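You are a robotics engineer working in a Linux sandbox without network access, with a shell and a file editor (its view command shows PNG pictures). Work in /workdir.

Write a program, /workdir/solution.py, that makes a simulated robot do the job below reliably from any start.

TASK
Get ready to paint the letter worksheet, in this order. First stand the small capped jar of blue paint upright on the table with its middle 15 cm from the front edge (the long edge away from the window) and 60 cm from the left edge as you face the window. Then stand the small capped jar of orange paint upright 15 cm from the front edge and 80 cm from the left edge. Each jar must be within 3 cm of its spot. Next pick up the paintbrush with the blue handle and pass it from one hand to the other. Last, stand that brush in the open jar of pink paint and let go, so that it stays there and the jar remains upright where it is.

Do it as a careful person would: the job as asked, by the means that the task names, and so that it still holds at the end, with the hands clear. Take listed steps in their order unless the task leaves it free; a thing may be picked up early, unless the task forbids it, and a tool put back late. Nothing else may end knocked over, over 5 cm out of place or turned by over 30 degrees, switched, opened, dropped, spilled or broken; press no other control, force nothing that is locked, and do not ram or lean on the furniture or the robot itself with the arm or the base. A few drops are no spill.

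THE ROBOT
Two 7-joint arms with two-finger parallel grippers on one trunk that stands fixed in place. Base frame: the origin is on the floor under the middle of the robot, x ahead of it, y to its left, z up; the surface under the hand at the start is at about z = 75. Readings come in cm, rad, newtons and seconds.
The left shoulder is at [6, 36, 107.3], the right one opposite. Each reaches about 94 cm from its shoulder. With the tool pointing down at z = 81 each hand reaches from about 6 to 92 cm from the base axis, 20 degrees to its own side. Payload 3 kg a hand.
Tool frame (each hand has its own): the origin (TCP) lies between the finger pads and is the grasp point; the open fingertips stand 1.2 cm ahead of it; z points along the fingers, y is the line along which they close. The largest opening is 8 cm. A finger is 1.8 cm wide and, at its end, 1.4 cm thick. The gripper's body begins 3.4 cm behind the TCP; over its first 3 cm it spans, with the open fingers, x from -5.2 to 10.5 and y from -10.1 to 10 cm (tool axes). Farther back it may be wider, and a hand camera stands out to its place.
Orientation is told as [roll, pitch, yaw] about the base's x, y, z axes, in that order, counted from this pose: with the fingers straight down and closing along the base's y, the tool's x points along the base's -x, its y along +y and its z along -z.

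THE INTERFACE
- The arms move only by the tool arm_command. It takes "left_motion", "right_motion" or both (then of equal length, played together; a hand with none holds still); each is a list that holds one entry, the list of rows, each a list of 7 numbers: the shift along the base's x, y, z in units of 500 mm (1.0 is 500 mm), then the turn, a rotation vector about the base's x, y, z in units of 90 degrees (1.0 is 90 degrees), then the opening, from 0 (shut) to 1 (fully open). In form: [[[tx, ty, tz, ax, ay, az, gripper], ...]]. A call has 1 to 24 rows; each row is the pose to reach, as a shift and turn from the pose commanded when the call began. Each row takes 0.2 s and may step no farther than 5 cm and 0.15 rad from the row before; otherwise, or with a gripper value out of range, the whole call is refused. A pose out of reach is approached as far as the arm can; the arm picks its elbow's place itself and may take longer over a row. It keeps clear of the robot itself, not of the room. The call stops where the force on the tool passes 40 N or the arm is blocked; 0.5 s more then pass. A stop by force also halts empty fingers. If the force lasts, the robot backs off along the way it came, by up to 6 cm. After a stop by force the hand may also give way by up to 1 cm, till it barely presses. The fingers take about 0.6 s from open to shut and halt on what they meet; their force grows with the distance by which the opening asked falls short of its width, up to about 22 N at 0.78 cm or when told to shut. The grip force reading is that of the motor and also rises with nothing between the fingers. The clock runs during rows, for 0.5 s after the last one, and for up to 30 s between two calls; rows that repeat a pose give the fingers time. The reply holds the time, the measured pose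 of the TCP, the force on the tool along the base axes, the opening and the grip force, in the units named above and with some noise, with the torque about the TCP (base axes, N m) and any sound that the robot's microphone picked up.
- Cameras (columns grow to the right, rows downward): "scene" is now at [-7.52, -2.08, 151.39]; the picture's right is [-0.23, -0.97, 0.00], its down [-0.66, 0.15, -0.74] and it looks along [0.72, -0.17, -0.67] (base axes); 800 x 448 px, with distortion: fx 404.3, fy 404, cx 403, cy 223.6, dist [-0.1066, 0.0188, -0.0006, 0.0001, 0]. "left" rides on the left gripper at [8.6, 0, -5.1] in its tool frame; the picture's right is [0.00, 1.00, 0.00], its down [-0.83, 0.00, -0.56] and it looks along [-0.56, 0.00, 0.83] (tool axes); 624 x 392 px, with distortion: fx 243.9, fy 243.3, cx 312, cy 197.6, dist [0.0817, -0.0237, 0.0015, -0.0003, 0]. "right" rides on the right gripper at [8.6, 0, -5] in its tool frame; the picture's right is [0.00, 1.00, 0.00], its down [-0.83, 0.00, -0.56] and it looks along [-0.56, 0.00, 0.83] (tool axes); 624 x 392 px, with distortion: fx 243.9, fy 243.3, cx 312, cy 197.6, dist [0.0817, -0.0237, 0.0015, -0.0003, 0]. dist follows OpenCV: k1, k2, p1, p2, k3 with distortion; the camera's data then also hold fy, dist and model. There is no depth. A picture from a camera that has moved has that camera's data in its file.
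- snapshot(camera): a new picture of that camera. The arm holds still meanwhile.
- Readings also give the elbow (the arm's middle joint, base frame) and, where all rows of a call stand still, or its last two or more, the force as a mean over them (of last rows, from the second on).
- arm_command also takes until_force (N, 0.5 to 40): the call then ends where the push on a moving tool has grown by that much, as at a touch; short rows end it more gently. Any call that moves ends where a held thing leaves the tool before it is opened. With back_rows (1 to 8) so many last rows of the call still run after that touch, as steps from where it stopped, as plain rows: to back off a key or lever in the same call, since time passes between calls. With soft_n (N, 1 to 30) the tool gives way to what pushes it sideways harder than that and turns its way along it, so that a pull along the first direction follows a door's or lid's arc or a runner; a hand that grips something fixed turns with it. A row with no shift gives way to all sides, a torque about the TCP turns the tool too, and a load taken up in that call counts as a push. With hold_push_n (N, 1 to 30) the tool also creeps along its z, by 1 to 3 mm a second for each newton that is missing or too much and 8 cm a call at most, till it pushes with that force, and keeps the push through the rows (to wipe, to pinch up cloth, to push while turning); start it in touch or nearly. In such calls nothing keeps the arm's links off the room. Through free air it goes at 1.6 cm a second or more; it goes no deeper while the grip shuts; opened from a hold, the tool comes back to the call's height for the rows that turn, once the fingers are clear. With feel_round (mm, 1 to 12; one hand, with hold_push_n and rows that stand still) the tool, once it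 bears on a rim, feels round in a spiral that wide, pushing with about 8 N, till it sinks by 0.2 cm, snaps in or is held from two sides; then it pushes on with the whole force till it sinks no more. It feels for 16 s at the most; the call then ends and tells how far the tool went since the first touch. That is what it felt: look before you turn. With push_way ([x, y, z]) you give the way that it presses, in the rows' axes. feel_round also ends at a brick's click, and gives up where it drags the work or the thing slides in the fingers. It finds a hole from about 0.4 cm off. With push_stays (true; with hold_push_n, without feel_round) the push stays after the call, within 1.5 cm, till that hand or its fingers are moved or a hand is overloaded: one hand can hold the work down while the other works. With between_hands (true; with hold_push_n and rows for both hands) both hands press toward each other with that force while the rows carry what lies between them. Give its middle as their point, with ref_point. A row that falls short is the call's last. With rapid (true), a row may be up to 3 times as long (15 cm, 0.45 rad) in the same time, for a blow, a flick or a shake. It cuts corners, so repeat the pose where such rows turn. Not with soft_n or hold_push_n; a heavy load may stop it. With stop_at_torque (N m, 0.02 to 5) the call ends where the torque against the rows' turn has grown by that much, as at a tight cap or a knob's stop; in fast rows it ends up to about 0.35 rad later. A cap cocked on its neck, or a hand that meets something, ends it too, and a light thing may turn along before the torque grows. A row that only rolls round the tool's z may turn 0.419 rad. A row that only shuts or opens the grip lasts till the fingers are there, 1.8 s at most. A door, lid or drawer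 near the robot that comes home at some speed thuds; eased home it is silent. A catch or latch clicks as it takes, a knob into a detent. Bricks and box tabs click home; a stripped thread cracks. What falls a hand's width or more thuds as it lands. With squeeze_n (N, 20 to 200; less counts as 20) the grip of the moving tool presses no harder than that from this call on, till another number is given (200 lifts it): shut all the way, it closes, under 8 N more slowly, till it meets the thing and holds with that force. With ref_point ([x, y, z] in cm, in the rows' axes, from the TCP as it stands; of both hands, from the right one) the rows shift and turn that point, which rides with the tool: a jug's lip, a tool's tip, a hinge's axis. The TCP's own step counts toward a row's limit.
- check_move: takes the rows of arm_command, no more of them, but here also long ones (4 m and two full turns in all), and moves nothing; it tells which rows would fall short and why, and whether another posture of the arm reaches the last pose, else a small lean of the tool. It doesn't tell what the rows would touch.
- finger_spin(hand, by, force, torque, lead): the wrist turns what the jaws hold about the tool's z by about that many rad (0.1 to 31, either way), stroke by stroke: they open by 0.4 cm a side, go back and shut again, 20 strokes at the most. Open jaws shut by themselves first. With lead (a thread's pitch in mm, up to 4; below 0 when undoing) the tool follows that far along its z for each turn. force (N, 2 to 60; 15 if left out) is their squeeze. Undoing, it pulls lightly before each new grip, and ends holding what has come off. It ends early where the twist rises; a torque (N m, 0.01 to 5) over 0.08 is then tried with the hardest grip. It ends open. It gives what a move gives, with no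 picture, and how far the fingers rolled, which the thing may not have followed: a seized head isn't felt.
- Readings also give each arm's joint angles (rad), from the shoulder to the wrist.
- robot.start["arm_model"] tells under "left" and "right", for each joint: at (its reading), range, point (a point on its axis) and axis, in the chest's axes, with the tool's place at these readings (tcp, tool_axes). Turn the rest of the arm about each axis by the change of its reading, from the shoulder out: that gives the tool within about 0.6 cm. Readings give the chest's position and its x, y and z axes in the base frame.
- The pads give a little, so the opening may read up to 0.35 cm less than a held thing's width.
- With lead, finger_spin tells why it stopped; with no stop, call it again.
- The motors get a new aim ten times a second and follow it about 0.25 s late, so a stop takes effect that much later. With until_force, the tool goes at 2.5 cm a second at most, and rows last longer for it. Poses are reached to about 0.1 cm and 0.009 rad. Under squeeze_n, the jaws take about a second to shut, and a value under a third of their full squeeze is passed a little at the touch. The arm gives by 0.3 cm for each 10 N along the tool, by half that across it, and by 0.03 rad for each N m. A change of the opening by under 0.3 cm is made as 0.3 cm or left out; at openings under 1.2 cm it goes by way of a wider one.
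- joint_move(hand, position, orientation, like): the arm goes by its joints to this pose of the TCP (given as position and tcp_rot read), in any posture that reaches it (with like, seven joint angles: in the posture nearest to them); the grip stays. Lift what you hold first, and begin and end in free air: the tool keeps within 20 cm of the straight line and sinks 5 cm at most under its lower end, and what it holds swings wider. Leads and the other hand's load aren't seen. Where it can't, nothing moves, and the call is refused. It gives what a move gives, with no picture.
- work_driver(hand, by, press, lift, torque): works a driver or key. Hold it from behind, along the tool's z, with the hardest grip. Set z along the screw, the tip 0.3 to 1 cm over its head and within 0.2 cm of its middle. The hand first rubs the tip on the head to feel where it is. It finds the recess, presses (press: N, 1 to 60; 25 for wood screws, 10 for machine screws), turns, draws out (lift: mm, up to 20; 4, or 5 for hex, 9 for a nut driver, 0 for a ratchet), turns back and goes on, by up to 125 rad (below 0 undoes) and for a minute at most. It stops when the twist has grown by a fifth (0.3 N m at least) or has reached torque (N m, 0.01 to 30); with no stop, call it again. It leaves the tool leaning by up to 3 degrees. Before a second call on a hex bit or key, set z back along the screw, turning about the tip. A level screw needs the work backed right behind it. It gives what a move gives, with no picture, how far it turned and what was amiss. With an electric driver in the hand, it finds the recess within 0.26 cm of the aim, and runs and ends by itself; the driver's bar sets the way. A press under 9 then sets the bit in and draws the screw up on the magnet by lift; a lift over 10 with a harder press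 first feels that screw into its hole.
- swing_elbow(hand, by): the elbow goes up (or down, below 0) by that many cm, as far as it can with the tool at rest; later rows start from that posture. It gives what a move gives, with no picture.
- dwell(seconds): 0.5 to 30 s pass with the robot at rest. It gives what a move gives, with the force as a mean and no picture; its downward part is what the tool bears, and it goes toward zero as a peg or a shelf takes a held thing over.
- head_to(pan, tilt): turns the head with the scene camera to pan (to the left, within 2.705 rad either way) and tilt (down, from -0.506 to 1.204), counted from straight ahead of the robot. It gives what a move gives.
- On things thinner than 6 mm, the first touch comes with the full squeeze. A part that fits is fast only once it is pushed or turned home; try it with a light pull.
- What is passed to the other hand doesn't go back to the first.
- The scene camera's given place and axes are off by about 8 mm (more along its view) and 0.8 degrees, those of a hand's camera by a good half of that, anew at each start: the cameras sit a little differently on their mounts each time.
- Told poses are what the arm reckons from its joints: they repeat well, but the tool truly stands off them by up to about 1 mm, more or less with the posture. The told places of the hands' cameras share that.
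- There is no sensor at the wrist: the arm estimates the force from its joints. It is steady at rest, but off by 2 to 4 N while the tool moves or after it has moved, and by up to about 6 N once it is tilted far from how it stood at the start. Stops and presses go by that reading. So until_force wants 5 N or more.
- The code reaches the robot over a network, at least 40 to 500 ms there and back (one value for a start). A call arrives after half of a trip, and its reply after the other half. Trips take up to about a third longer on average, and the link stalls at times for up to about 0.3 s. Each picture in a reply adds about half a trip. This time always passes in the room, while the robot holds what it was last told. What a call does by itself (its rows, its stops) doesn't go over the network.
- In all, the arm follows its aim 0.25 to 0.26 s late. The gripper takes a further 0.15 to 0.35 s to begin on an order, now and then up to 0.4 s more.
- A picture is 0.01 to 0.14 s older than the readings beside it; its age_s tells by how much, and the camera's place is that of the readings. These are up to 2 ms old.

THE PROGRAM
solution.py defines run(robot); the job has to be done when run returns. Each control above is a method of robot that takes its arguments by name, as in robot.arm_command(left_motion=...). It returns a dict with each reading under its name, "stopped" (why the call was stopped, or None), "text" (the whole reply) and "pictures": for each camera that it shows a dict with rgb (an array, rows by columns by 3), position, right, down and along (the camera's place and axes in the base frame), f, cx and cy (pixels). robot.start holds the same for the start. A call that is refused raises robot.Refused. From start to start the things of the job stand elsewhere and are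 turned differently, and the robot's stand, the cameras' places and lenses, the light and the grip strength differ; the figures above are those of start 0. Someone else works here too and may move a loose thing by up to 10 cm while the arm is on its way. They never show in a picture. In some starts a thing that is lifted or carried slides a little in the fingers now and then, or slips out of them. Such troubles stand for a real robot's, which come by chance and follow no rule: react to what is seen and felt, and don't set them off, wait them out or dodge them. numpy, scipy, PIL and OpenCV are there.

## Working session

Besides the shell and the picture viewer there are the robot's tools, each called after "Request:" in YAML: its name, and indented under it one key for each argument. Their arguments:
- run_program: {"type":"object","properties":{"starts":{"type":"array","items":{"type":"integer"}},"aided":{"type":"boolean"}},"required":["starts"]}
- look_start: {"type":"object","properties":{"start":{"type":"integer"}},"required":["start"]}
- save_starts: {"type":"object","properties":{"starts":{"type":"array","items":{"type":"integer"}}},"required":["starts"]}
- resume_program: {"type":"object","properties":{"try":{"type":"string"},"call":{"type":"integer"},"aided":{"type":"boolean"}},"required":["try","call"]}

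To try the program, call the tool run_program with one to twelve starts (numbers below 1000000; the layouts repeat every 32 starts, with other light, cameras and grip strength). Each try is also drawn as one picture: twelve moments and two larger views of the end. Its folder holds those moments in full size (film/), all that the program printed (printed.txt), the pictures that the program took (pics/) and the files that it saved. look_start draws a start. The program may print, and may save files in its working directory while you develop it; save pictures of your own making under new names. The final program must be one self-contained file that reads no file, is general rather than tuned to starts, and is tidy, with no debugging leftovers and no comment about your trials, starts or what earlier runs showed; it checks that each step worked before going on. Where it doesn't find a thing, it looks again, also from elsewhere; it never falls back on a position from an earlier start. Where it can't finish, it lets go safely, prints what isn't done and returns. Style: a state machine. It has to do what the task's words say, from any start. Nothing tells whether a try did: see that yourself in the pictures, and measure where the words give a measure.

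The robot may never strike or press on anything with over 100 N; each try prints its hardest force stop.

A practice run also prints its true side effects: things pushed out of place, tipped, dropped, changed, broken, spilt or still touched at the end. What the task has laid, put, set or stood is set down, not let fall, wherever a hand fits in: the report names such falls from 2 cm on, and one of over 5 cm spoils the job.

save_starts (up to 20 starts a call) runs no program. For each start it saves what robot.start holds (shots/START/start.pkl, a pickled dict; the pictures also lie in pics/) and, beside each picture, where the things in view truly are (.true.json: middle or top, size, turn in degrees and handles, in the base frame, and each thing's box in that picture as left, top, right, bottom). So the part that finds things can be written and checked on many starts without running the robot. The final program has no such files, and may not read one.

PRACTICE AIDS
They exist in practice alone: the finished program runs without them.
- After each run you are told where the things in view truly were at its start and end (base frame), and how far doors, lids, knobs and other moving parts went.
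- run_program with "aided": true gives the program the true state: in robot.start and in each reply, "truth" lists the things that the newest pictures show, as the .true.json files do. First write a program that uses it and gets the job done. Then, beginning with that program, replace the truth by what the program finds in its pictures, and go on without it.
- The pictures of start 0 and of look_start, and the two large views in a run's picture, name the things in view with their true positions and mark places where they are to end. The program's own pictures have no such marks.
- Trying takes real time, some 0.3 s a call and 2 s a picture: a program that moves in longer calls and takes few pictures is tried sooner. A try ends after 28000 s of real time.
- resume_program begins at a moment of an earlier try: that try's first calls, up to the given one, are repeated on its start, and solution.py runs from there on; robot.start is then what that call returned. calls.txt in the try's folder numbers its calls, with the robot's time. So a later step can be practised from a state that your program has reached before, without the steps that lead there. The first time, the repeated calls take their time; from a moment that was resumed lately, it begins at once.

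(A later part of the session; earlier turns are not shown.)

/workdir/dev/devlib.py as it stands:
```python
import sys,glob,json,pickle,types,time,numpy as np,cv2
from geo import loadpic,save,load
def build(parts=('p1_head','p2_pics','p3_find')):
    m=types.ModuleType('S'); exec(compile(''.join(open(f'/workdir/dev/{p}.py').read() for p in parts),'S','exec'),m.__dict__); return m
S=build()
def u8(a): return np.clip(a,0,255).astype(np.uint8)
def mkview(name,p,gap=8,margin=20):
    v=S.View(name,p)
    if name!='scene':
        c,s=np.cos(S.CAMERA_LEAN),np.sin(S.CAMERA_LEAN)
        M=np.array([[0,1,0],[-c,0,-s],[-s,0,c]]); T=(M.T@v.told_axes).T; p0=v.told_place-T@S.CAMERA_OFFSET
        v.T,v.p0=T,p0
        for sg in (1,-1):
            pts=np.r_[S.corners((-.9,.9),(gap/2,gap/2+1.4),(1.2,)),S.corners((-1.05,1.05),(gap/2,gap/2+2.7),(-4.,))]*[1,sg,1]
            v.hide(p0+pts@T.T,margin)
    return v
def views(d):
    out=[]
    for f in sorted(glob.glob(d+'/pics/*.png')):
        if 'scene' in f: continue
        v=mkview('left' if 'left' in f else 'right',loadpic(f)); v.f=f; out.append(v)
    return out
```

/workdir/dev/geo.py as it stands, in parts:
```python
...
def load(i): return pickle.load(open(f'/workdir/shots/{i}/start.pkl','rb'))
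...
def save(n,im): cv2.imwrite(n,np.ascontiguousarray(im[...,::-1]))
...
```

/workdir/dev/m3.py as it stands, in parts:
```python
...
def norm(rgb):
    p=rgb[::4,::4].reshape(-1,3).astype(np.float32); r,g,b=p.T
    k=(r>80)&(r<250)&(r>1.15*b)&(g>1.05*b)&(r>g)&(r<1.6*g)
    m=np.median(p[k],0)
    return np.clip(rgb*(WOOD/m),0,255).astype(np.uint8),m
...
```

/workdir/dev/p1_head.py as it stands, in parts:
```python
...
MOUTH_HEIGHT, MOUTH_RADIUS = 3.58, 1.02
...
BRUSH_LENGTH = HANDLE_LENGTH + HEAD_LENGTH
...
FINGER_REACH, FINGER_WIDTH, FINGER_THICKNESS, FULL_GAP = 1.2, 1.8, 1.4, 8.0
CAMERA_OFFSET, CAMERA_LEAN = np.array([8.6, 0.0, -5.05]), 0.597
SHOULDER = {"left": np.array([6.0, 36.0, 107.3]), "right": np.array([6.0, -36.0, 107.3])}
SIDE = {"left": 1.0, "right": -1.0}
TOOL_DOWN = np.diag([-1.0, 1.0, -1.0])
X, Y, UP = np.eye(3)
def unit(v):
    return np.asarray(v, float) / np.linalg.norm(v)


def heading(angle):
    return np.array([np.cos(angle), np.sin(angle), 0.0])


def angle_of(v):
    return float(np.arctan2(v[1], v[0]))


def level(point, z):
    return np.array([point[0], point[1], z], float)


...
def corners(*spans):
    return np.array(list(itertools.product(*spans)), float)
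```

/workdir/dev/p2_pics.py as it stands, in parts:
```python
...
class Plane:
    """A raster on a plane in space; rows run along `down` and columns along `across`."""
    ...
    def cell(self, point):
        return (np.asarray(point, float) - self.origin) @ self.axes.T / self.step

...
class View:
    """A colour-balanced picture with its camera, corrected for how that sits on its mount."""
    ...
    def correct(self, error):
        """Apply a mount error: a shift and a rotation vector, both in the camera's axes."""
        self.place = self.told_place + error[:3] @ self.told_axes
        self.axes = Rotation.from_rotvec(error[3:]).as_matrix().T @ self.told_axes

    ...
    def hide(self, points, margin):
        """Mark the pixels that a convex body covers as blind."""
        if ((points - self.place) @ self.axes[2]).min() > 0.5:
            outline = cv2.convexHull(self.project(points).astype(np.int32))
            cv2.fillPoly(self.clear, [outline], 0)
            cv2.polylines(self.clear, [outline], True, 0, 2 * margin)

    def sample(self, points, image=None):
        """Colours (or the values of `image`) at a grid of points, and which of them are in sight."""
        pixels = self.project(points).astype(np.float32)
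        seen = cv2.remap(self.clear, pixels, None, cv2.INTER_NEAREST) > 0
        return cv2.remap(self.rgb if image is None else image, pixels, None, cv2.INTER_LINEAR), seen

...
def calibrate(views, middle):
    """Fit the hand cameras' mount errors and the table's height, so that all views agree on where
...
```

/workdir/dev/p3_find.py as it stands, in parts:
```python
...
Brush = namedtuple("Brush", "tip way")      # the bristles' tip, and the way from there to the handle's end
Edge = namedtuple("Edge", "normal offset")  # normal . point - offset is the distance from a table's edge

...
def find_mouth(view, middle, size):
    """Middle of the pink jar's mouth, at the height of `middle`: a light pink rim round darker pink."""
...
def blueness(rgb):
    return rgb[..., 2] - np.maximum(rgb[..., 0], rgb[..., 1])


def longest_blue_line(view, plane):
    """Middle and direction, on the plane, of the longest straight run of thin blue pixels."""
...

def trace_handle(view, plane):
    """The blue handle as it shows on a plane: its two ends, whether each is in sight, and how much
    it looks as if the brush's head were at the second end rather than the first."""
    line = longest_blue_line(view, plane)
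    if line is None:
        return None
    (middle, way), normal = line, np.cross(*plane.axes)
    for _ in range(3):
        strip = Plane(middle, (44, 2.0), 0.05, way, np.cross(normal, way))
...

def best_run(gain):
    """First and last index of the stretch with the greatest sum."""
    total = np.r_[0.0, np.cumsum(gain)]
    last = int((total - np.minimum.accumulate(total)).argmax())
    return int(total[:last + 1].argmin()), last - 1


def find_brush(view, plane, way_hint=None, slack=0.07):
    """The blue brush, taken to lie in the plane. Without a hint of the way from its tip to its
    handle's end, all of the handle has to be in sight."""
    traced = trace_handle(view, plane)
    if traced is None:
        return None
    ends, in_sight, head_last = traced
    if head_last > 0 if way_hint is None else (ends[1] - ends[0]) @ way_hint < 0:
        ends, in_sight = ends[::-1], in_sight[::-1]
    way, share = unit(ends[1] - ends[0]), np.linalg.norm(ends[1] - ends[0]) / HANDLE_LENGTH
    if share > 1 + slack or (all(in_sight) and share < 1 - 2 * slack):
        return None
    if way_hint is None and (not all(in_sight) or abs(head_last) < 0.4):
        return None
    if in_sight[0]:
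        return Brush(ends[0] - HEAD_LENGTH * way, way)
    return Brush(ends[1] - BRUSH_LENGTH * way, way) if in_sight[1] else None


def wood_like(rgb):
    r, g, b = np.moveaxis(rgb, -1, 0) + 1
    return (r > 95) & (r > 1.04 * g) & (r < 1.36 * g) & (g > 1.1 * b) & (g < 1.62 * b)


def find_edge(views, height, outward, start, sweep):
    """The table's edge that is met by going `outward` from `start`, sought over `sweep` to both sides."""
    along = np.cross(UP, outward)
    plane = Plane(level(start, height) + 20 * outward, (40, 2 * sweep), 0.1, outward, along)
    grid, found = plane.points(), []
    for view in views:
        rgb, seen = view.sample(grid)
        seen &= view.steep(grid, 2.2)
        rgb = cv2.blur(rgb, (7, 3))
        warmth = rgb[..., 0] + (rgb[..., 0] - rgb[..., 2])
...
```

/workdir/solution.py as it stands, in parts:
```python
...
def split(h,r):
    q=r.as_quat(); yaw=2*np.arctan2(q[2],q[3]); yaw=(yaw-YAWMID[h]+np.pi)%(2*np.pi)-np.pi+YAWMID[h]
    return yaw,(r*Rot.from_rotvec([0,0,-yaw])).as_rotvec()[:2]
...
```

View /tmp/z.png

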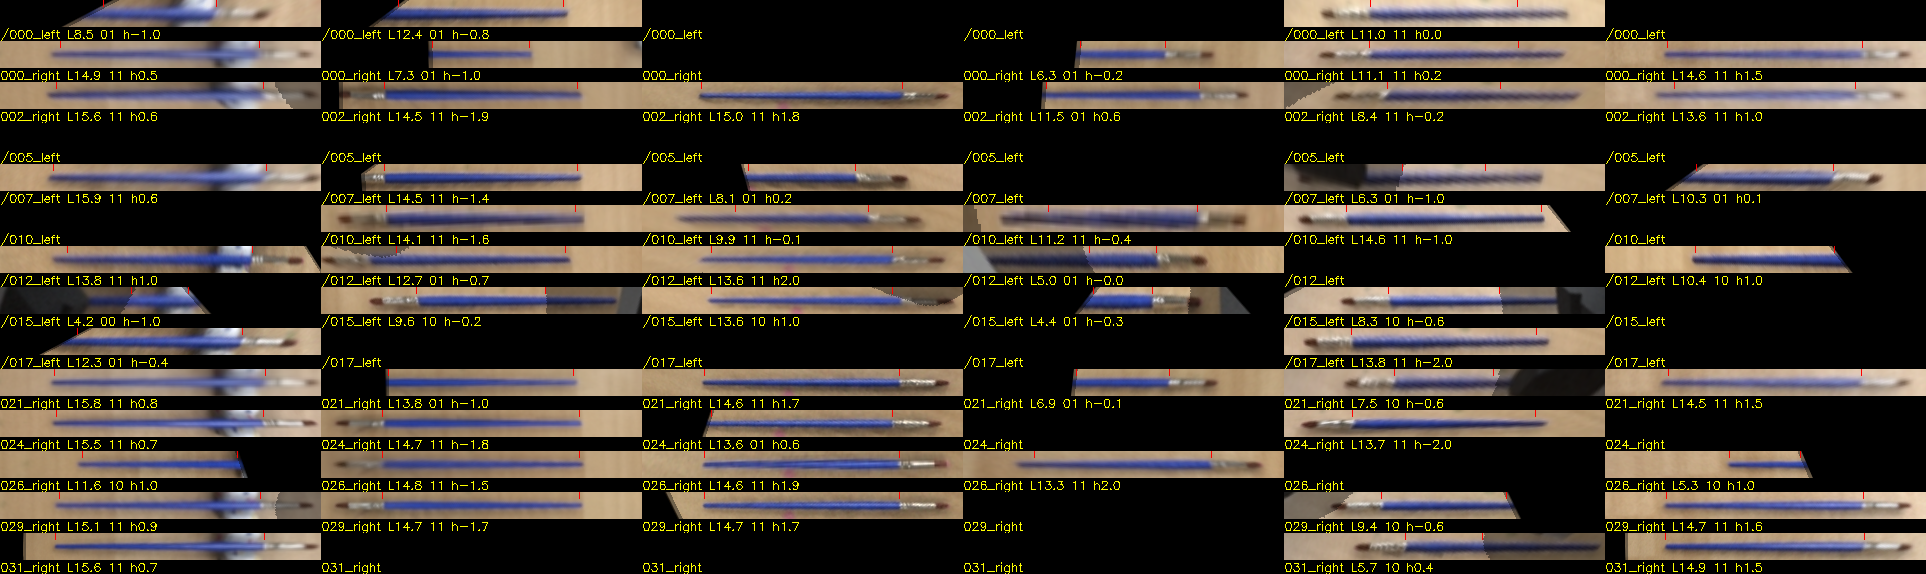

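```bash
cd /workdir/dev; python3 - <<'E'
s=open('p3_find.py').read()
a=s.index('def trace_handle'); b=s.index('def wood_like')
new='''def best_run(gain):
    """First and last index of the stretch with the greatest sum."""
    total = np.r_[0.0, np.cumsum(gain)]
    last = int((total - np.minimum.accumulate(total)).argmax())
    return int(total[:last + 1].argmin()), last - 1


def trace_handle(view, plane, way_hint=None):
    """The blue handle as it shows on a plane. Without a hint of the way from the brush's head to
    the handle's end, its taper and the head beyond it tell which end is which."""
    line = longest_blue_line(view, plane)
    if line is None:
        return None
    (middle, way), normal = line, np.cross(*plane.axes)
    for _ in range(3):
        strip = Plane(middle, (44, 2.0), 0.05, way, np.cross(normal, way))
        rgb, seen = view.sample(strip.points())
        rgb, mid = cv2.GaussianBlur(rgb, (0, 0), 1.5), strip.shape[1] // 2
        seen = seen[:, mid - 6:mid + 7].all(axis=1)
        blue = blueness(rgb)
        ground = np.linspace(blue[:, :5].mean(axis=1), blue[:, -5:].mean(axis=1), strip.shape[1]).T
        above = np.maximum(blue - ground, 0)
        core, contrast = blue[:, mid - 4:mid + 5].max(axis=1), above[:, mid - 4:mid + 5].max(axis=1)
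        sure = seen & (core > 10) & (contrast > 20)
        if not sure.any():
            return None
        first, last = best_run(np.where(seen, np.where(core > 0.3 * np.median(core[sure]), 1.0, -1.0), -0.05))
        rows = np.flatnonzero(sure[first:last + 1]) + first
        if len(rows) * strip.step < 3.0:
            return None
        weight = np.maximum(above[rows] - 0.5 * contrast[rows, None], 0)
        centres = weight @ np.arange(strip.shape[1]) / weight.sum(axis=1)
        fit = np.polyfit(rows, centres, 1)
        for _ in range(3):
            fit = np.polyfit(rows, centres, 1, w=1 / (1 + (centres - np.polyval(fit, rows)) ** 2))
        ends = [strip.point((r, np.polyval(fit, r))) for r in (first, last)]
        middle, way = (ends[0] + ends[1]) / 2, unit(ends[1] - ends[0])
    if way_hint is None:
        taper = np.polyfit(rows * strip.step, np.log(np.maximum(core[rows] * above[rows].sum(axis=1), 1)), 1)[0]
        stands_out = seen * np.linalg.norm(rgb[:, mid] - (rgb[:, 2] + rgb[:, -3]) / 2, axis=1)
        beyond = stands_out[last + 16:last + 71].sum() - stands_out[max(first - 70, 0):max(first - 15, 0)].sum()
        head_last = np.clip(taper / 0.08, -1, 1) + np.clip(beyond / 2500, -1, 1) > 0
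    else:
        head_last = way @ way_hint < 0
    neck, end, step = (last, first, -1) if head_last else (first, last, 1)
    while 0 < end < len(seen) - 1 and seen[end + step] and contrast[end + step] > 0.33 * np.median(contrast[rows]):
        end += step
    in_sight = [10 <= r < len(seen) - 10 and seen[r - 10:r + 11].all() for r in (neck, end)]
    return Handle(*(strip.point((r, np.polyval(fit, r))) for r in (neck, end)), *in_sight)


def find_brush(view, plane, way_hint):
    """The blue brush, known to lie in the plane, from whichever end of its handle is in sight."""
    handle = trace_handle(view, plane, way_hint)
    if handle is None:
        return None
    way, length = unit(handle.end - handle.neck), np.linalg.norm(handle.end - handle.neck)
    if length > HANDLE_LENGTH + 1.2 or (handle.neck_seen and handle.end_seen and length < HANDLE_LENGTH - 2.0):
        return None
    if handle.neck_seen:
        return Brush(handle.neck - HEAD_LENGTH * way, way)
    return Brush(handle.end - BRUSH_LENGTH * way, way) if handle.end_seen else None


def crossing(views, points):
    """Where the views' lines of sight through their points meet, and by how much they miss that."""
    across = [np.eye(3) - np.outer(*[unit(p - v.place)] * 2) for v, p in zip(views, points)]
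    point = np.linalg.solve(sum(across), sum(a @ v.place for a, v in zip(across, views)))
    return point, max(np.linalg.norm(a @ (point - v.place)) for a, v in zip(across, views))


def find_resting_brush(views, plane):
    """The blue brush on or a little over the table, from two views of all of its handle."""
    handles = [trace_handle(view, plane) for view in views]
    if not all(h and h.neck_seen and h.end_seen for h in handles):
        return None
    neck, neck_miss = crossing(views, [h.neck for h in handles])
    end, end_miss = crossing(views, [h.end for h in handles])
    if max(neck_miss, end_miss) > 0.5 or abs(np.linalg.norm(end - neck) - HANDLE_LENGTH) > 1.3:
        return None
    for point in (neck, end):
        if point[2] < plane.origin[2] + 0.45:
            point[2] = plane.origin[2]
    way = unit(end - neck)
    return Brush(neck - HEAD_LENGTH * way, way)


'''
s=s[:a]+new+s[b:]
s=s.replace('''Edge = namedtuple''','''Handle = namedtuple("Handle", "neck end neck_seen end_seen")
Edge = namedtuple''')
s+='''def clutter(view):
    """A picture of what is neither bare wood nor a sheet of paper."""
    rgb = cv2.GaussianBlur(view.rgb, (0, 0), 0.8)
    r, g, b = np.moveaxis(rgb, -1, 0) + 1
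    pale = (rgb.min(axis=-1) > 85) & (rgb.min(axis=-1) > 0.83 * rgb.max(axis=-1))
    labels = cv2.connectedComponents(cv2.erode(pale.astype(np.uint8), np.ones((3, 3), np.uint8)))[1]
    large = np.bincount(labels.ravel()) > 4000
    large[0] = False
    paper = cv2.morphologyEx(large[labels].astype(np.uint8), cv2.MORPH_CLOSE, np.ones((7, 7), np.uint8))
    paper = cv2.dilate(paper, np.ones((7, 7), np.uint8)) > 0
    bare = (r > 95) & (r > 1.07 * g) & (r < 1.38 * g) & (g > 1.08 * b) & (g < 1.62 * b)
    bare |= paper & (rgb.min(axis=-1) > 70) & (rgb.min(axis=-1) > 0.72 * rgb.max(axis=-1))
    return cv2.morphologyEx((~bare).astype(np.uint8), cv2.MORPH_OPEN, np.ones((3, 3), np.uint8)).astype(np.float32)


def standing(views, plane, heights):
    """Cells of the plane over which no view shows bare table at any of the heights."""
    points = plane.points()
    taken, known = np.ones(plane.shape, bool), np.zeros(plane.shape, bool)
    for view in views:
        picture = clutter(view)
        for height in heights:
            thing, seen = view.sample(points + height * UP, picture)
            taken &= (thing > 0.5) | ~seen
            known |= seen
    return taken & known


def room(plane, taken):
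    """A function that tells how far the nearest of some points is from the taken cells."""
    distance = cv2.distanceTransform((~taken).astype(np.uint8), cv2.DIST_L2, 5) * plane.step
    distance -= cv2.distanceTransform(taken.astype(np.uint8), cv2.DIST_L2, 5) * plane.step

    def nearest(points):
        cells = np.clip(np.rint(plane.cell(np.atleast_2d(points))).astype(int), 0, np.array(plane.shape) - 1)
        return float(distance[cells[:, 0], cells[:, 1]].min())
    return nearest


'''
open('p3_find.py','w').write(s)
E
cat > t3.py <<'E'
from devlib import *
np.set_printoptions(precision=2,suppress=True,linewidth=200)
C=pickle.load(open('cal005.pkl','rb'))
ims=[]
for d,ks in zip(C,[(7,13),(6,11),(7,12),(0,13),(7,13),(12,13)]):
    V=views(d)
    for v in V: v.correct(C[d][:6] if v.camera=='left' else C[d][6:12])
    print(d,S.find_resting_brush([V[12],V[13]],S.Plane((60,0,75.3),(70,100),.1)),S.find_resting_brush([V[10],V[12]],S.Plane((60,0,75.3),(70,100),.1)))
    for k in ks:
        im=u8(V[k].rgb); c=S.clutter(V[k])>0
        e=c^(cv2.erode(c.astype(np.uint8),np.ones((3,3)))>0); im[e]=(0,255,0); ims.append(im)
save('/tmp/z.png',np.vstack([np.hstack(ims[i:i+3]) for i in range(0,12,3)]))
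E
python3 t3.py
```

```text
/workdir/runs/005_start0 Brush(tip=array([ 74.67, -11.37,  76.78]), way=array([-1.  ,  0.  , -0.08])) Brush(tip=array([ 74.66, -11.35,  76.79]), way=array([-1.  , -0.  , -0.08]))
/workdir/runs/005_start18 None Brush(tip=array([ 36.92, -10.64,  75.3 ]), way=array([1.  , 0.03, 0.  ]))
/workdir/runs/005_start21 None None
/workdir/runs/005_start28 None None
/workdir/runs/005_start8 None None
/workdir/runs/005_start9 Brush(tip=array([ 75.99, -24.43,  75.3 ]), way=array([-1.  , -0.05,  0.  ])) None
```

View /tmp/z.png

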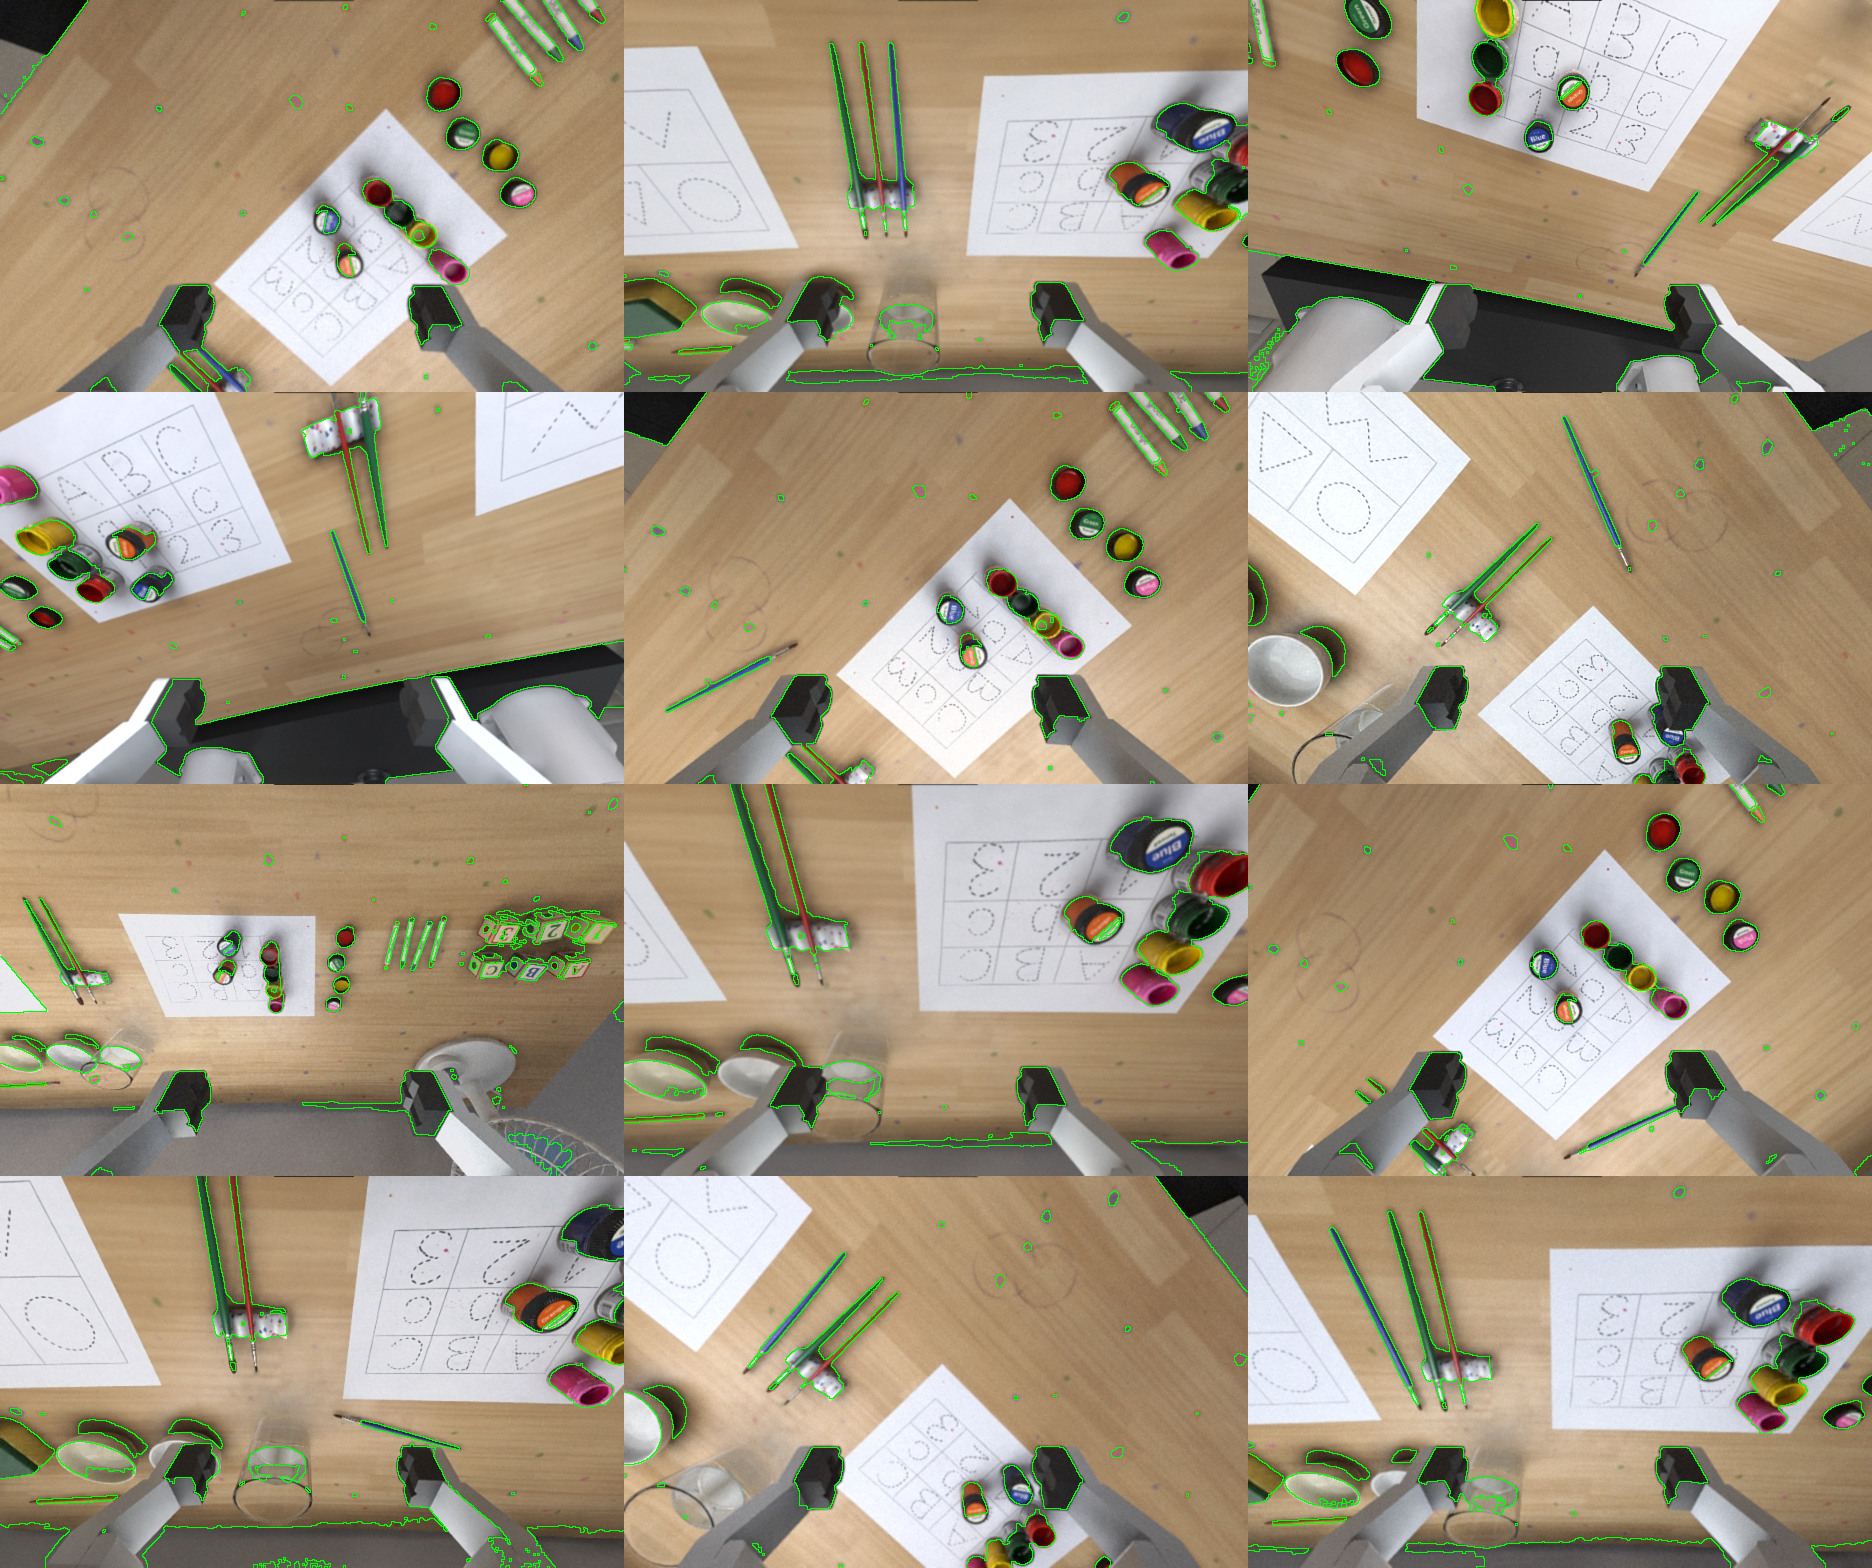

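```bash
cd /workdir/dev; python3 - <<'E'
s=open('p3_find.py').read()
old=s[s.index("    return cv2.morphologyEx((~bare)"):s.index("def room(")]
new='''    things = cv2.morphologyEx((~bare).astype(np.uint8), cv2.MORPH_OPEN, np.ones((3, 3), np.uint8))
    things = cv2.morphologyEx(things, cv2.MORPH_CLOSE, np.ones((5, 5), np.uint8))
    gaps = cv2.connectedComponents(1 - things, connectivity=4)[1]
    return ((things > 0) | (np.bincount(gaps.ravel())[gaps] < 500)).astype(np.float32)


def standing(views, plane, heights):
    """Cells of the plane over which the views show a thing at all of the heights."""
    points = plane.points()
    things, looks = np.zeros(plane.shape), np.zeros(plane.shape)
    for view in views:
        picture = clutter(view)
        for height in heights:
            thing, seen = view.sample(points + height * UP, picture)
            things += thing * seen
            looks += seen
    return things > 0.8 * looks


'''
s=s.replace(old,new)
open('p3_find.py','w').write(s)
E
cat > p4_hand.py <<'E'
# --------------------------------------------------------------------------------------- hands

class Setback(Exception):
    """A step did not work out; the state machine looks again and goes on from what it sees."""


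class Slipped(Setback):
    """The held thing has left the fingers."""


def tool_axes(yaw, tilt=(0.0, 0.0)):
    """Tool axes (columns) for fingers that point down, turned by `yaw`, then by the rotation vector `tilt`."""
    turn = Rotation.from_rotvec([tilt[0], tilt[1], 0.0]) * Rotation.from_rotvec([0.0, 0.0, yaw])
    return turn.as_matrix() @ TOOL_DOWN


def yaw_and_tilt(axes):
    turn = Rotation.from_matrix(axes @ TOOL_DOWN)
    quaternion = turn.as_quat()
    yaw = 2 * np.arctan2(quaternion[2], quaternion[3])
    return yaw, (turn * Rotation.from_rotvec([0.0, 0.0, -yaw])).as_rotvec()[:2]


def leaning(azimuth, angle):
    """The tilt that swings downward fingers toward the azimuth."""
    return angle * np.array([np.sin(azimuth), -np.cos(azimuth)])


def axes_from(x, z):
    z = unit(z)
    y = unit(np.cross(z, x))
    return np.column_stack([np.cross(y, z), y, z])


class Link:
    """The connection to the robot and its newest readings."""

    def __init__(self, robot):
        self.robot, self.readings = robot, robot.start

    def call(self, control, **arguments):
        try:
            reply = getattr(self.robot, control)(**arguments)
        except self.robot.Refused as refusal:
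            raise Setback(f"{control} was refused: {refusal}") from None
        if "left_position" in reply:
            self.readings = reply
        return reply


class Hand:
    """One arm with its gripper and camera."""

    ROLL_RANGE = (-3.55, 1.98)
    STRETCH = 69.5

    def __init__(self, link, name):
        self.link, self.name = link, name
        self.mount_error = np.zeros(6)
        self.opening = self.gap
        self.loaded = False

    @property
    def place(self):
        return np.array(self.link.readings[self.name + "_position"], float)

    @property
    def axes(self):
        return Rotation.from_euler("xyz", self.link.readings[self.name + "_tcp_rot"]).as_matrix() @ TOOL_DOWN

    @property
    def gap(self):
        return float(self.link.readings[self.name + "_finger_gap"])

    def bearing(self, place):
        return angle_of(place - SHOULDER[self.name])

    def roll(self, place, axes):
        """About the angle that the last joint has in this pose."""
        roll = SIDE[self.name] * (yaw_and_tilt(axes)[0] - self.bearing(place - 20.7 * axes[:, 2]))
        lowest = np.mean(self.ROLL_RANGE) - np.pi
        return (roll - lowest) % (2 * np.pi) + lowest

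    def stretch(self, place, axes):
        """The least distance from shoulder to wrist that this pose allows."""
        offset = place - 20.7 * axes[:, 2] - SHOULDER[self.name]
        ahead = offset @ axes[:, 2]
        return float(np.hypot(ahead, np.sqrt(max(offset @ offset - ahead ** 2, 0)) - 8.8))

    def reaches(self, place, axes):
        return (self.ROLL_RANGE[0] < self.roll(place, axes) < self.ROLL_RANGE[1]
                and 24 < self.stretch(place, axes) < self.STRETCH)

    def path(self, place, axes, pivot):
        """Pose as a function of progress; the pivot goes straight and the last joint stays in range."""
        here, now = self.place, self.axes
        (yaw, tilt), (last_yaw, last_tilt) = yaw_and_tilt(now), yaw_and_tilt(axes)
        goal = place - axes @ pivot
        expected = (SIDE[self.name] * (self.roll(goal, axes) - self.link.readings[self.name + "_joint angles"][6])
                    + self.bearing(goal) - self.bearing(here))
        turn = (last_yaw - yaw - expected + np.pi) % (2 * np.pi) - np.pi + expected
        start = here + now @ pivot

        def pose(share):
            turned = tool_axes(yaw + share * turn, tilt + share * (last_tilt - tilt))
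            return start + share * (place - start) - turned @ pivot, turned
        return pose

    def rows(self, poses, base):
        return [[*map(float, (place - base[0]) / 50),
                 *map(float, Rotation.from_matrix(axes @ base[1].T).as_rotvec() / (np.pi / 2)),
                 float(np.clip(self.opening / FULL_GAP, 0, 1))] for place, axes in poses]

    def send(self, rows, **options):
        """Play rows; returns why they were stopped, or None."""
        stopped = self.link.call("arm_command", **{self.name + "_motion": [rows]}, **options)["stopped"]
        log(self.name, "t", self.link.readings["t"], self.place.round(2), "gap", self.gap, "F", self.link.readings[self.name + "_wrist_force"], "q", np.round(self.link.readings[self.name + "_joint angles"], 2), [l for l in self.link.readings["text"].split("\n") if not l.startswith(("left_", "right_", "t:", "chest", "head", "left joints", "right joints"))])
        if self.loaded and (self.gap < 0.04 or "left the" in (stopped or "")):
            self.loaded = False
            raise Slipped(f"the {self.name} hand lost what it held")
        return stopped

    def move(self, place, axes=None, pivot=(0, 0, 0), opening=None, pace=1.0):
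        """Bring the pivot, a point in tool axes, smoothly to `place`."""
        place, pivot = np.asarray(place, float), np.asarray(pivot, float)
        axes = self.axes if axes is None else axes
        self.opening = self.opening if opening is None else opening
        for _ in range(2):
            pose = self.path(place, axes, pivot)
            probes = [pose(share) for share in np.linspace(0, 1, 13)]
            effort = max(max(np.linalg.norm(b[0] - a[0]) / 4.5, Rotation.from_matrix(b[1] @ a[1].T).magnitude() / 0.14)
                         for a, b in zip(probes, probes[1:]))
            count = max(int(np.ceil(1.5 * 12 * effort / pace)), 2)
            calls = int(np.ceil(count / 24))
            for call in range(calls):
                progress = np.linspace(0, 1, int(np.ceil(count / calls)) + 1)[1:]
                shares = (call + progress ** 2 * (3 - 2 * progress)) / calls
                stopped = self.send(self.rows(map(pose, shares), pose(call / calls)))
                if stopped:
                    raise Setback(f"the {self.name} hand was stopped: {stopped}")
            if (np.linalg.norm(self.place + self.axes @ pivot - place) < 0.3
                    and Rotation.from_matrix(self.axes @ axes.T).magnitude() < 0.03):
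                return
        raise Setback(f"the {self.name} hand fell short of its pose")

    def feel(self, shift, step):
        """Go straight, by `step` a row, till something is touched. Returns whether it was."""
        count = int(np.ceil(np.linalg.norm(shift) / step))
        stride = np.asarray(shift, float) / count
        while count > 0:
            poses = [(k * stride, TOOL_DOWN) for k in range(1, min(count, 24) + 1)]
            if self.send(self.rows(poses, (np.zeros(3), TOOL_DOWN)), until_force=5.5):
                return True
            count -= 24
        return False

    def grip(self, opening):
        self.opening, self.loaded = opening, False
        self.send(self.rows([(np.zeros(3), TOOL_DOWN)] * 2, (np.zeros(3), TOOL_DOWN)))

    def finger(self, side, gap):
        """Corners of a finger, in tool axes."""
        inner = gap / 2
        return np.r_[corners((-0.9, 0.9), (inner, inner + FINGER_THICKNESS), (FINGER_REACH,)),
                     corners((-1.05, 1.05), (inner, inner + 2.7), (-4.0,))] * [1, side, 1]

    def view(self, picture):
        view = View(self.name, picture)
        view.correct(self.mount_error)
        for side in (1, -1):
            view.hide(self.place + self.finger(side, self.gap) @ self.axes.T, 5 if self.mount_error.any() else 25)
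        return view

    def look(self):
        return self.view(self.link.call("snapshot", camera=self.name)["pictures"][self.name])


E
cat > p5_exp.py <<'E'
def log(*a): print(*a)
np.set_printoptions(precision=2,suppress=True,linewidth=250)
def run(robot):
    link=Link(robot); L=Hand(link,'left'); R=Hand(link,'right'); H={'left':L,'right':R}
    views=[h.view(robot.start['pictures'][h.name]) for h in (L,R)]
    R.move((48,-38,102),tool_axes(0))
    for h,p,y,t in [(L,(45,58,100),.9,(0,0)),(L,(48,14,100),-1.57,(0,0)),(L,(58,10,98),-2.8,(0,0)),(L,(60,12,96),-.8,(.3,.3)),(L,(56,12,96),0,(0,0)),(L,(45,40,102),0,(0,0)),
                    (R,(48,-10,100),1.57,(0,0)),(R,(58,-8,98),2.8,(0,0)),(R,(60,-8,96),.8,(-.3,.3)),(R,(54,-8,96),0,(0,0))]:
        h.move(p,tool_axes(y,t)); views.append(h.look())
    err,z=calibrate(views,(60,0)); print(err,z)
    for h in (L,R): h.mount_error=err[h.name]
    b=find_resting_brush([views[-4],views[-2]],Plane((60,0,z+.3),(70,100),.1)); print(b)
    g=b.tip+7.5*b.way; ax=axes_from(-b.way,-UP); print(R.roll(g,ax))
    R.move(level(g,z+9),ax,opening=2.0); v=R.look(); print(find_brush(v,Plane(level(g,z+.3),(30,30),.06),b.way))
    R.move(level(g,z+1.7),pace=.5); R.look()
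    print(R.feel((0,0,-1),.08))
    R.grip(0); R.look(); R.loaded=True
    R.move(level(g,z+12),pace=.5); R.look()
    az=np.radians(110); tilt=np.radians(35)
    way=heading(az)*np.cos(tilt)+UP*np.sin(tilt); zr=heading(az)*np.sin(tilt)-UP*np.cos(tilt)
    R.move((50,-18,z+13),axes_from(-way,zr),pace=.7); R.look()
    print(robot.check_move(left_motion=[[[0,0,0,0,0,0,1],[1,0,0,0,0,0,1]]]))
    la=axes_from(-heading(az-np.pi/2),-way)
    end=R.place+R.axes@[-11,0,.9]
    L.move(end+8*way+6*la[:,0],la,opening=3); v=L.look()
    b=find_brush(v,Plane(R.place,(36,36),.06,R.axes[:,0],R.axes[:,2]),way); print(b,(b.tip-R.place)@R.axes,b.way@R.axes)
    end=b.tip+BRUSH_LENGTH*b.way; la=axes_from(la[:,0],-b.way)
    L.move(end+3*b.way,la); v=L.look(); R.look()
    b2=find_brush(v,Plane(R.place,(36,36),.06,R.axes[:,0],R.axes[:,2]),way); print(b2)
    L.move(end-2.4*b.way,la,pace=.4); L.look(); robot.snapshot(camera='scene')
    L.grip(0); print(link.readings['text']); L.look()
    R.grip(3); L.loaded=True
    R.move(R.place-12*R.axes[:,2],opening=8,pace=.5); v=R.look()
    b=find_brush(v,Plane(L.place+8*L.axes[:,2],(36,36),.06,L.axes[:,0],L.axes[:,2]),way); print(b,(b.tip-L.place)@L.axes,b.way@L.axes)
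    tip=(b.tip-L.place)@L.axes
    R.move((48,-38,102),tool_axes(0))
    m=find_mouth(views[6],(70,10,z+MOUTH_HEIGHT),(40,40)); print(m)
    a=L.bearing(m); ax=tool_axes(a,leaning(a,.2))
    L.move(m-4*ax[:,2],ax,pivot=tip,pace=.6); v=L.look(); m=find_mouth(v,m,(20,20)); print(m)
    ra=a+np.pi/2; rx=tool_axes(ra,leaning(ra,.66)); cam=m-30*heading(ra)+18*UP
    R.move(cam-rx@CAMERA_OFFSET,rx); v=R.look()
    b=find_brush(v,Plane(L.place+8*L.axes[:,2],(36,36),.06,L.axes[:,0],L.axes[:,2]),UP); print(b,(b.tip-L.place)@L.axes,b.way@L.axes,find_mouth(v,m,(20,20)))
    tip=(b.tip-L.place)@L.axes
    L.move(m-1*ax[:,2],ax,pivot=tip,pace=.4); L.look(); R.look()
    print(L.feel(5*ax[:,2],.1), L.place+L.axes@tip); L.look(); v=R.look()
    L.move(L.place+L.axes@tip+.1*UP,tool_axes(a,leaning(a,.27)),pivot=tip,pace=.2); R.look()
    L.grip(3); R.look()
    L.move(L.place-6*L.axes[:,2],pace=.4); L.look(); v=R.look()
    print(find_brush(v,Plane(m+8*UP,(36,36),.06,heading(a),UP),UP),find_mouth(v,m,(20,20)))
E
cat p1_head.py p2_pics.py p3_find.py p4_hand.py p5_exp.py > ../solution.py
```

```text
(no output)
```

Request:
run_program:
  starts: [18]

```text
start 18: the program crashed; ended at 75 s after 37 calls; force stops 0; side effects: brush is still touched; picture: runs/006_start18/film.png
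truly, at the start (base frame, cm): 
truly, at the end (base frame, cm): paint jar middle [56.9, 12.4, 76.8], turned -55.0 degrees; painting table top [65.0, 10.0, 75.0], turned -90.0 degrees; paint jar middle [62.2, 10.6, 76.8], turned 148.0 degrees; round brush middle [49.3, -15.9, 88.3], turned -70.0 degrees; paint jar middle [70.4, 17.8, 76.8], turned 136.0 degrees; thick brush middle [60.1, -15.7, 76.1], turned 0.0 degrees; fine brush middle [60.1, -13.5, 75.9], turned 0.0 degrees; brush rest middle [64.5, -13.5, 75.8], turned -90.0 degrees; shape worksheet middle [62.5, -40.0, 75.0], its own corners [[51.5, -25.5, 75.0], [52.5, -55.2, 75.0], [73.5, -54.5, 75.0], [72.5, -24.8, 75.0]], 100% lying open; jar cap middle [56.9, 12.4, 78.3], turned -55.0 degrees; rinsing glass middle [80.0, -11.5, 79.6], turned -90.0 degrees; jar cap middle [62.2, 10.6, 78.3], turned 148.0 degrees; letter worksheet middle [63.7, 10.9, 75.0], its own corners [[53.2, 25.7, 75.0], [53.2, -4.0, 75.0], [74.2, -4.0, 75.0], [74.2, 25.7, 75.0]], 100% lying open; mixing dish middle [82.5, -23.5, 76.5], turned -90.0 degrees; paint jar middle [58.7, 18.4, 76.8], turned -90.0 degrees; mixing dish middle [82.5, -34.0, 76.5], turned -90.0 degrees
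.29] []
right t 40.4 [59.99 -7.99 96.06] gap 8.01 F [-2.0, 1.4, -0.8] q [ 0.68  0.55 -0.21  1.54 -0.02  1.47 -0.32] []
right t 43.2 [54.04 -7.98 96.01] gap 8.01 F [-0.8, 1.0, 0.8] q [ 0.8   0.17 -0.28  2.16  0.07  0.82  0.48] []
{'left': array([-0.34, -0.28, -0.44,  0.  , -0.  ,  0.  ]), 'right': array([ 0.29, -0.3 , -0.02, -0.  ,  0.01, -0.  ])} 74.98836767897444
Brush(tip=array([ 36.97, -10.64,  75.29]), way=array([1.  , 0.03, 0.  ]))
0.5536684795600468
right t 53.8 [ 44.42 -10.46  83.91] gap 1.97 F [-1.4, 0.5, 0.8] q [ 0.82  0.21 -0.22  2.53  0.1   0.41  0.48] []
Brush(tip=array([ 37.08, -10.6 ,  75.29]), way=array([1.  , 0.03, 0.  ]))
right t 55.7 [ 44.44 -10.28  76.69] gap 1.97 F [-0.6, 1.3, 0.7] q [ 0.79  0.43 -0.16  2.48  0.25  0.25  0.38] []
right t 58.5 [ 44.42 -10.33  76.26] gap 1.97 F [-0.2, 0.6, 1.3] q [ 0.79  0.44 -0.15  2.48  0.26  0.24  0.37] ["stopped in row 10 (right hand): the force on the tool changed by as much as was asked; the commanded pose now lies on the row's line, as far along as the tool got"]
True
right t 59.9 [ 44.42 -10.33  76.25] gap 0.42 F [-0.3, 0.6, 1.4] q [ 0.79  0.44 -0.15  2.48  0.26  0.24  0.37] []
right t 62.4 [ 44.47 -10.42  87.  ] gap 0.42 F [0.0, 1.1, 0.6] q [ 0.88  0.13 -0.28  2.53  0.07  0.49  0.51] []
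right t 66.4 [ 47.3  -14.11  87.49] gap 0.42 F [-0.5, 0.7, 0.0] q [ 0.58  0.13 -0.13  2.49  0.61  0.58 -1.05] []
right t 70.3 [ 50.04 -17.97  87.97] gap 0.42 F [-0.9, 0.8, 0.3] q [ 0.33  0.2  -0.1   2.38  0.88  0.87 -2.38] []
{'stopped': None, 'text': 'left hand would fall short: row 2 (row 2: the arm is stretched; short by 10.0 cm and 0.0 rad; no clear posture reaches the last pose from here)', 'left hand would fall short': 'row 2 (row 2: the arm is stretched; short by 10.0 cm and 0.0 rad; no clear posture reaches the last pose from here)', 'pictures': {}}
left t 74.6 [38.94 -4.91 98.18] gap 2.96 F [-1.1, 3.7, 1.4] q [ 1.79 -0.06 -0.88  2.45  2.31  0.3  -0.98] []
Traceback (most recent call last):
  File "solution.py", line 684, in run
    b=find_brush(v,Plane(R.place,(36,36),.06,R.axes[:,0],R.axes[:,2]),way); print(b,(b.tip-R.place)@R.axes,b.way@R.axes)
                                                                                     ^^^^^
AttributeError: 'NoneType' object has no attribute 'tip'
```

```bash
cd /workdir/runs/006_start18; cat > /workdir/dev/sheet.py <<'E'
import sys,glob,cv2,numpy as np,os
d=sys.argv[1]; a=int(sys.argv[2]); b=int(sys.argv[3]) if len(sys.argv)>3 else None
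fs=sorted(glob.glob(d+'/pics/*.png'))[a:b]
ims=[]
for f in fs:
    im=cv2.resize(cv2.imread(f),(624,392)); cv2.putText(im,os.path.basename(f)[:-4],(5,22),0,.7,(0,255,255),2); ims.append(im)
while len(ims)%3: ims.append(ims[0]*0)
cv2.imwrite('/tmp/z.png',np.vstack([np.hstack(ims[i:i+3]) for i in range(0,len(ims),3)]))
E
python3 /workdir/dev/sheet.py . -6
```

```text
(no output)
```

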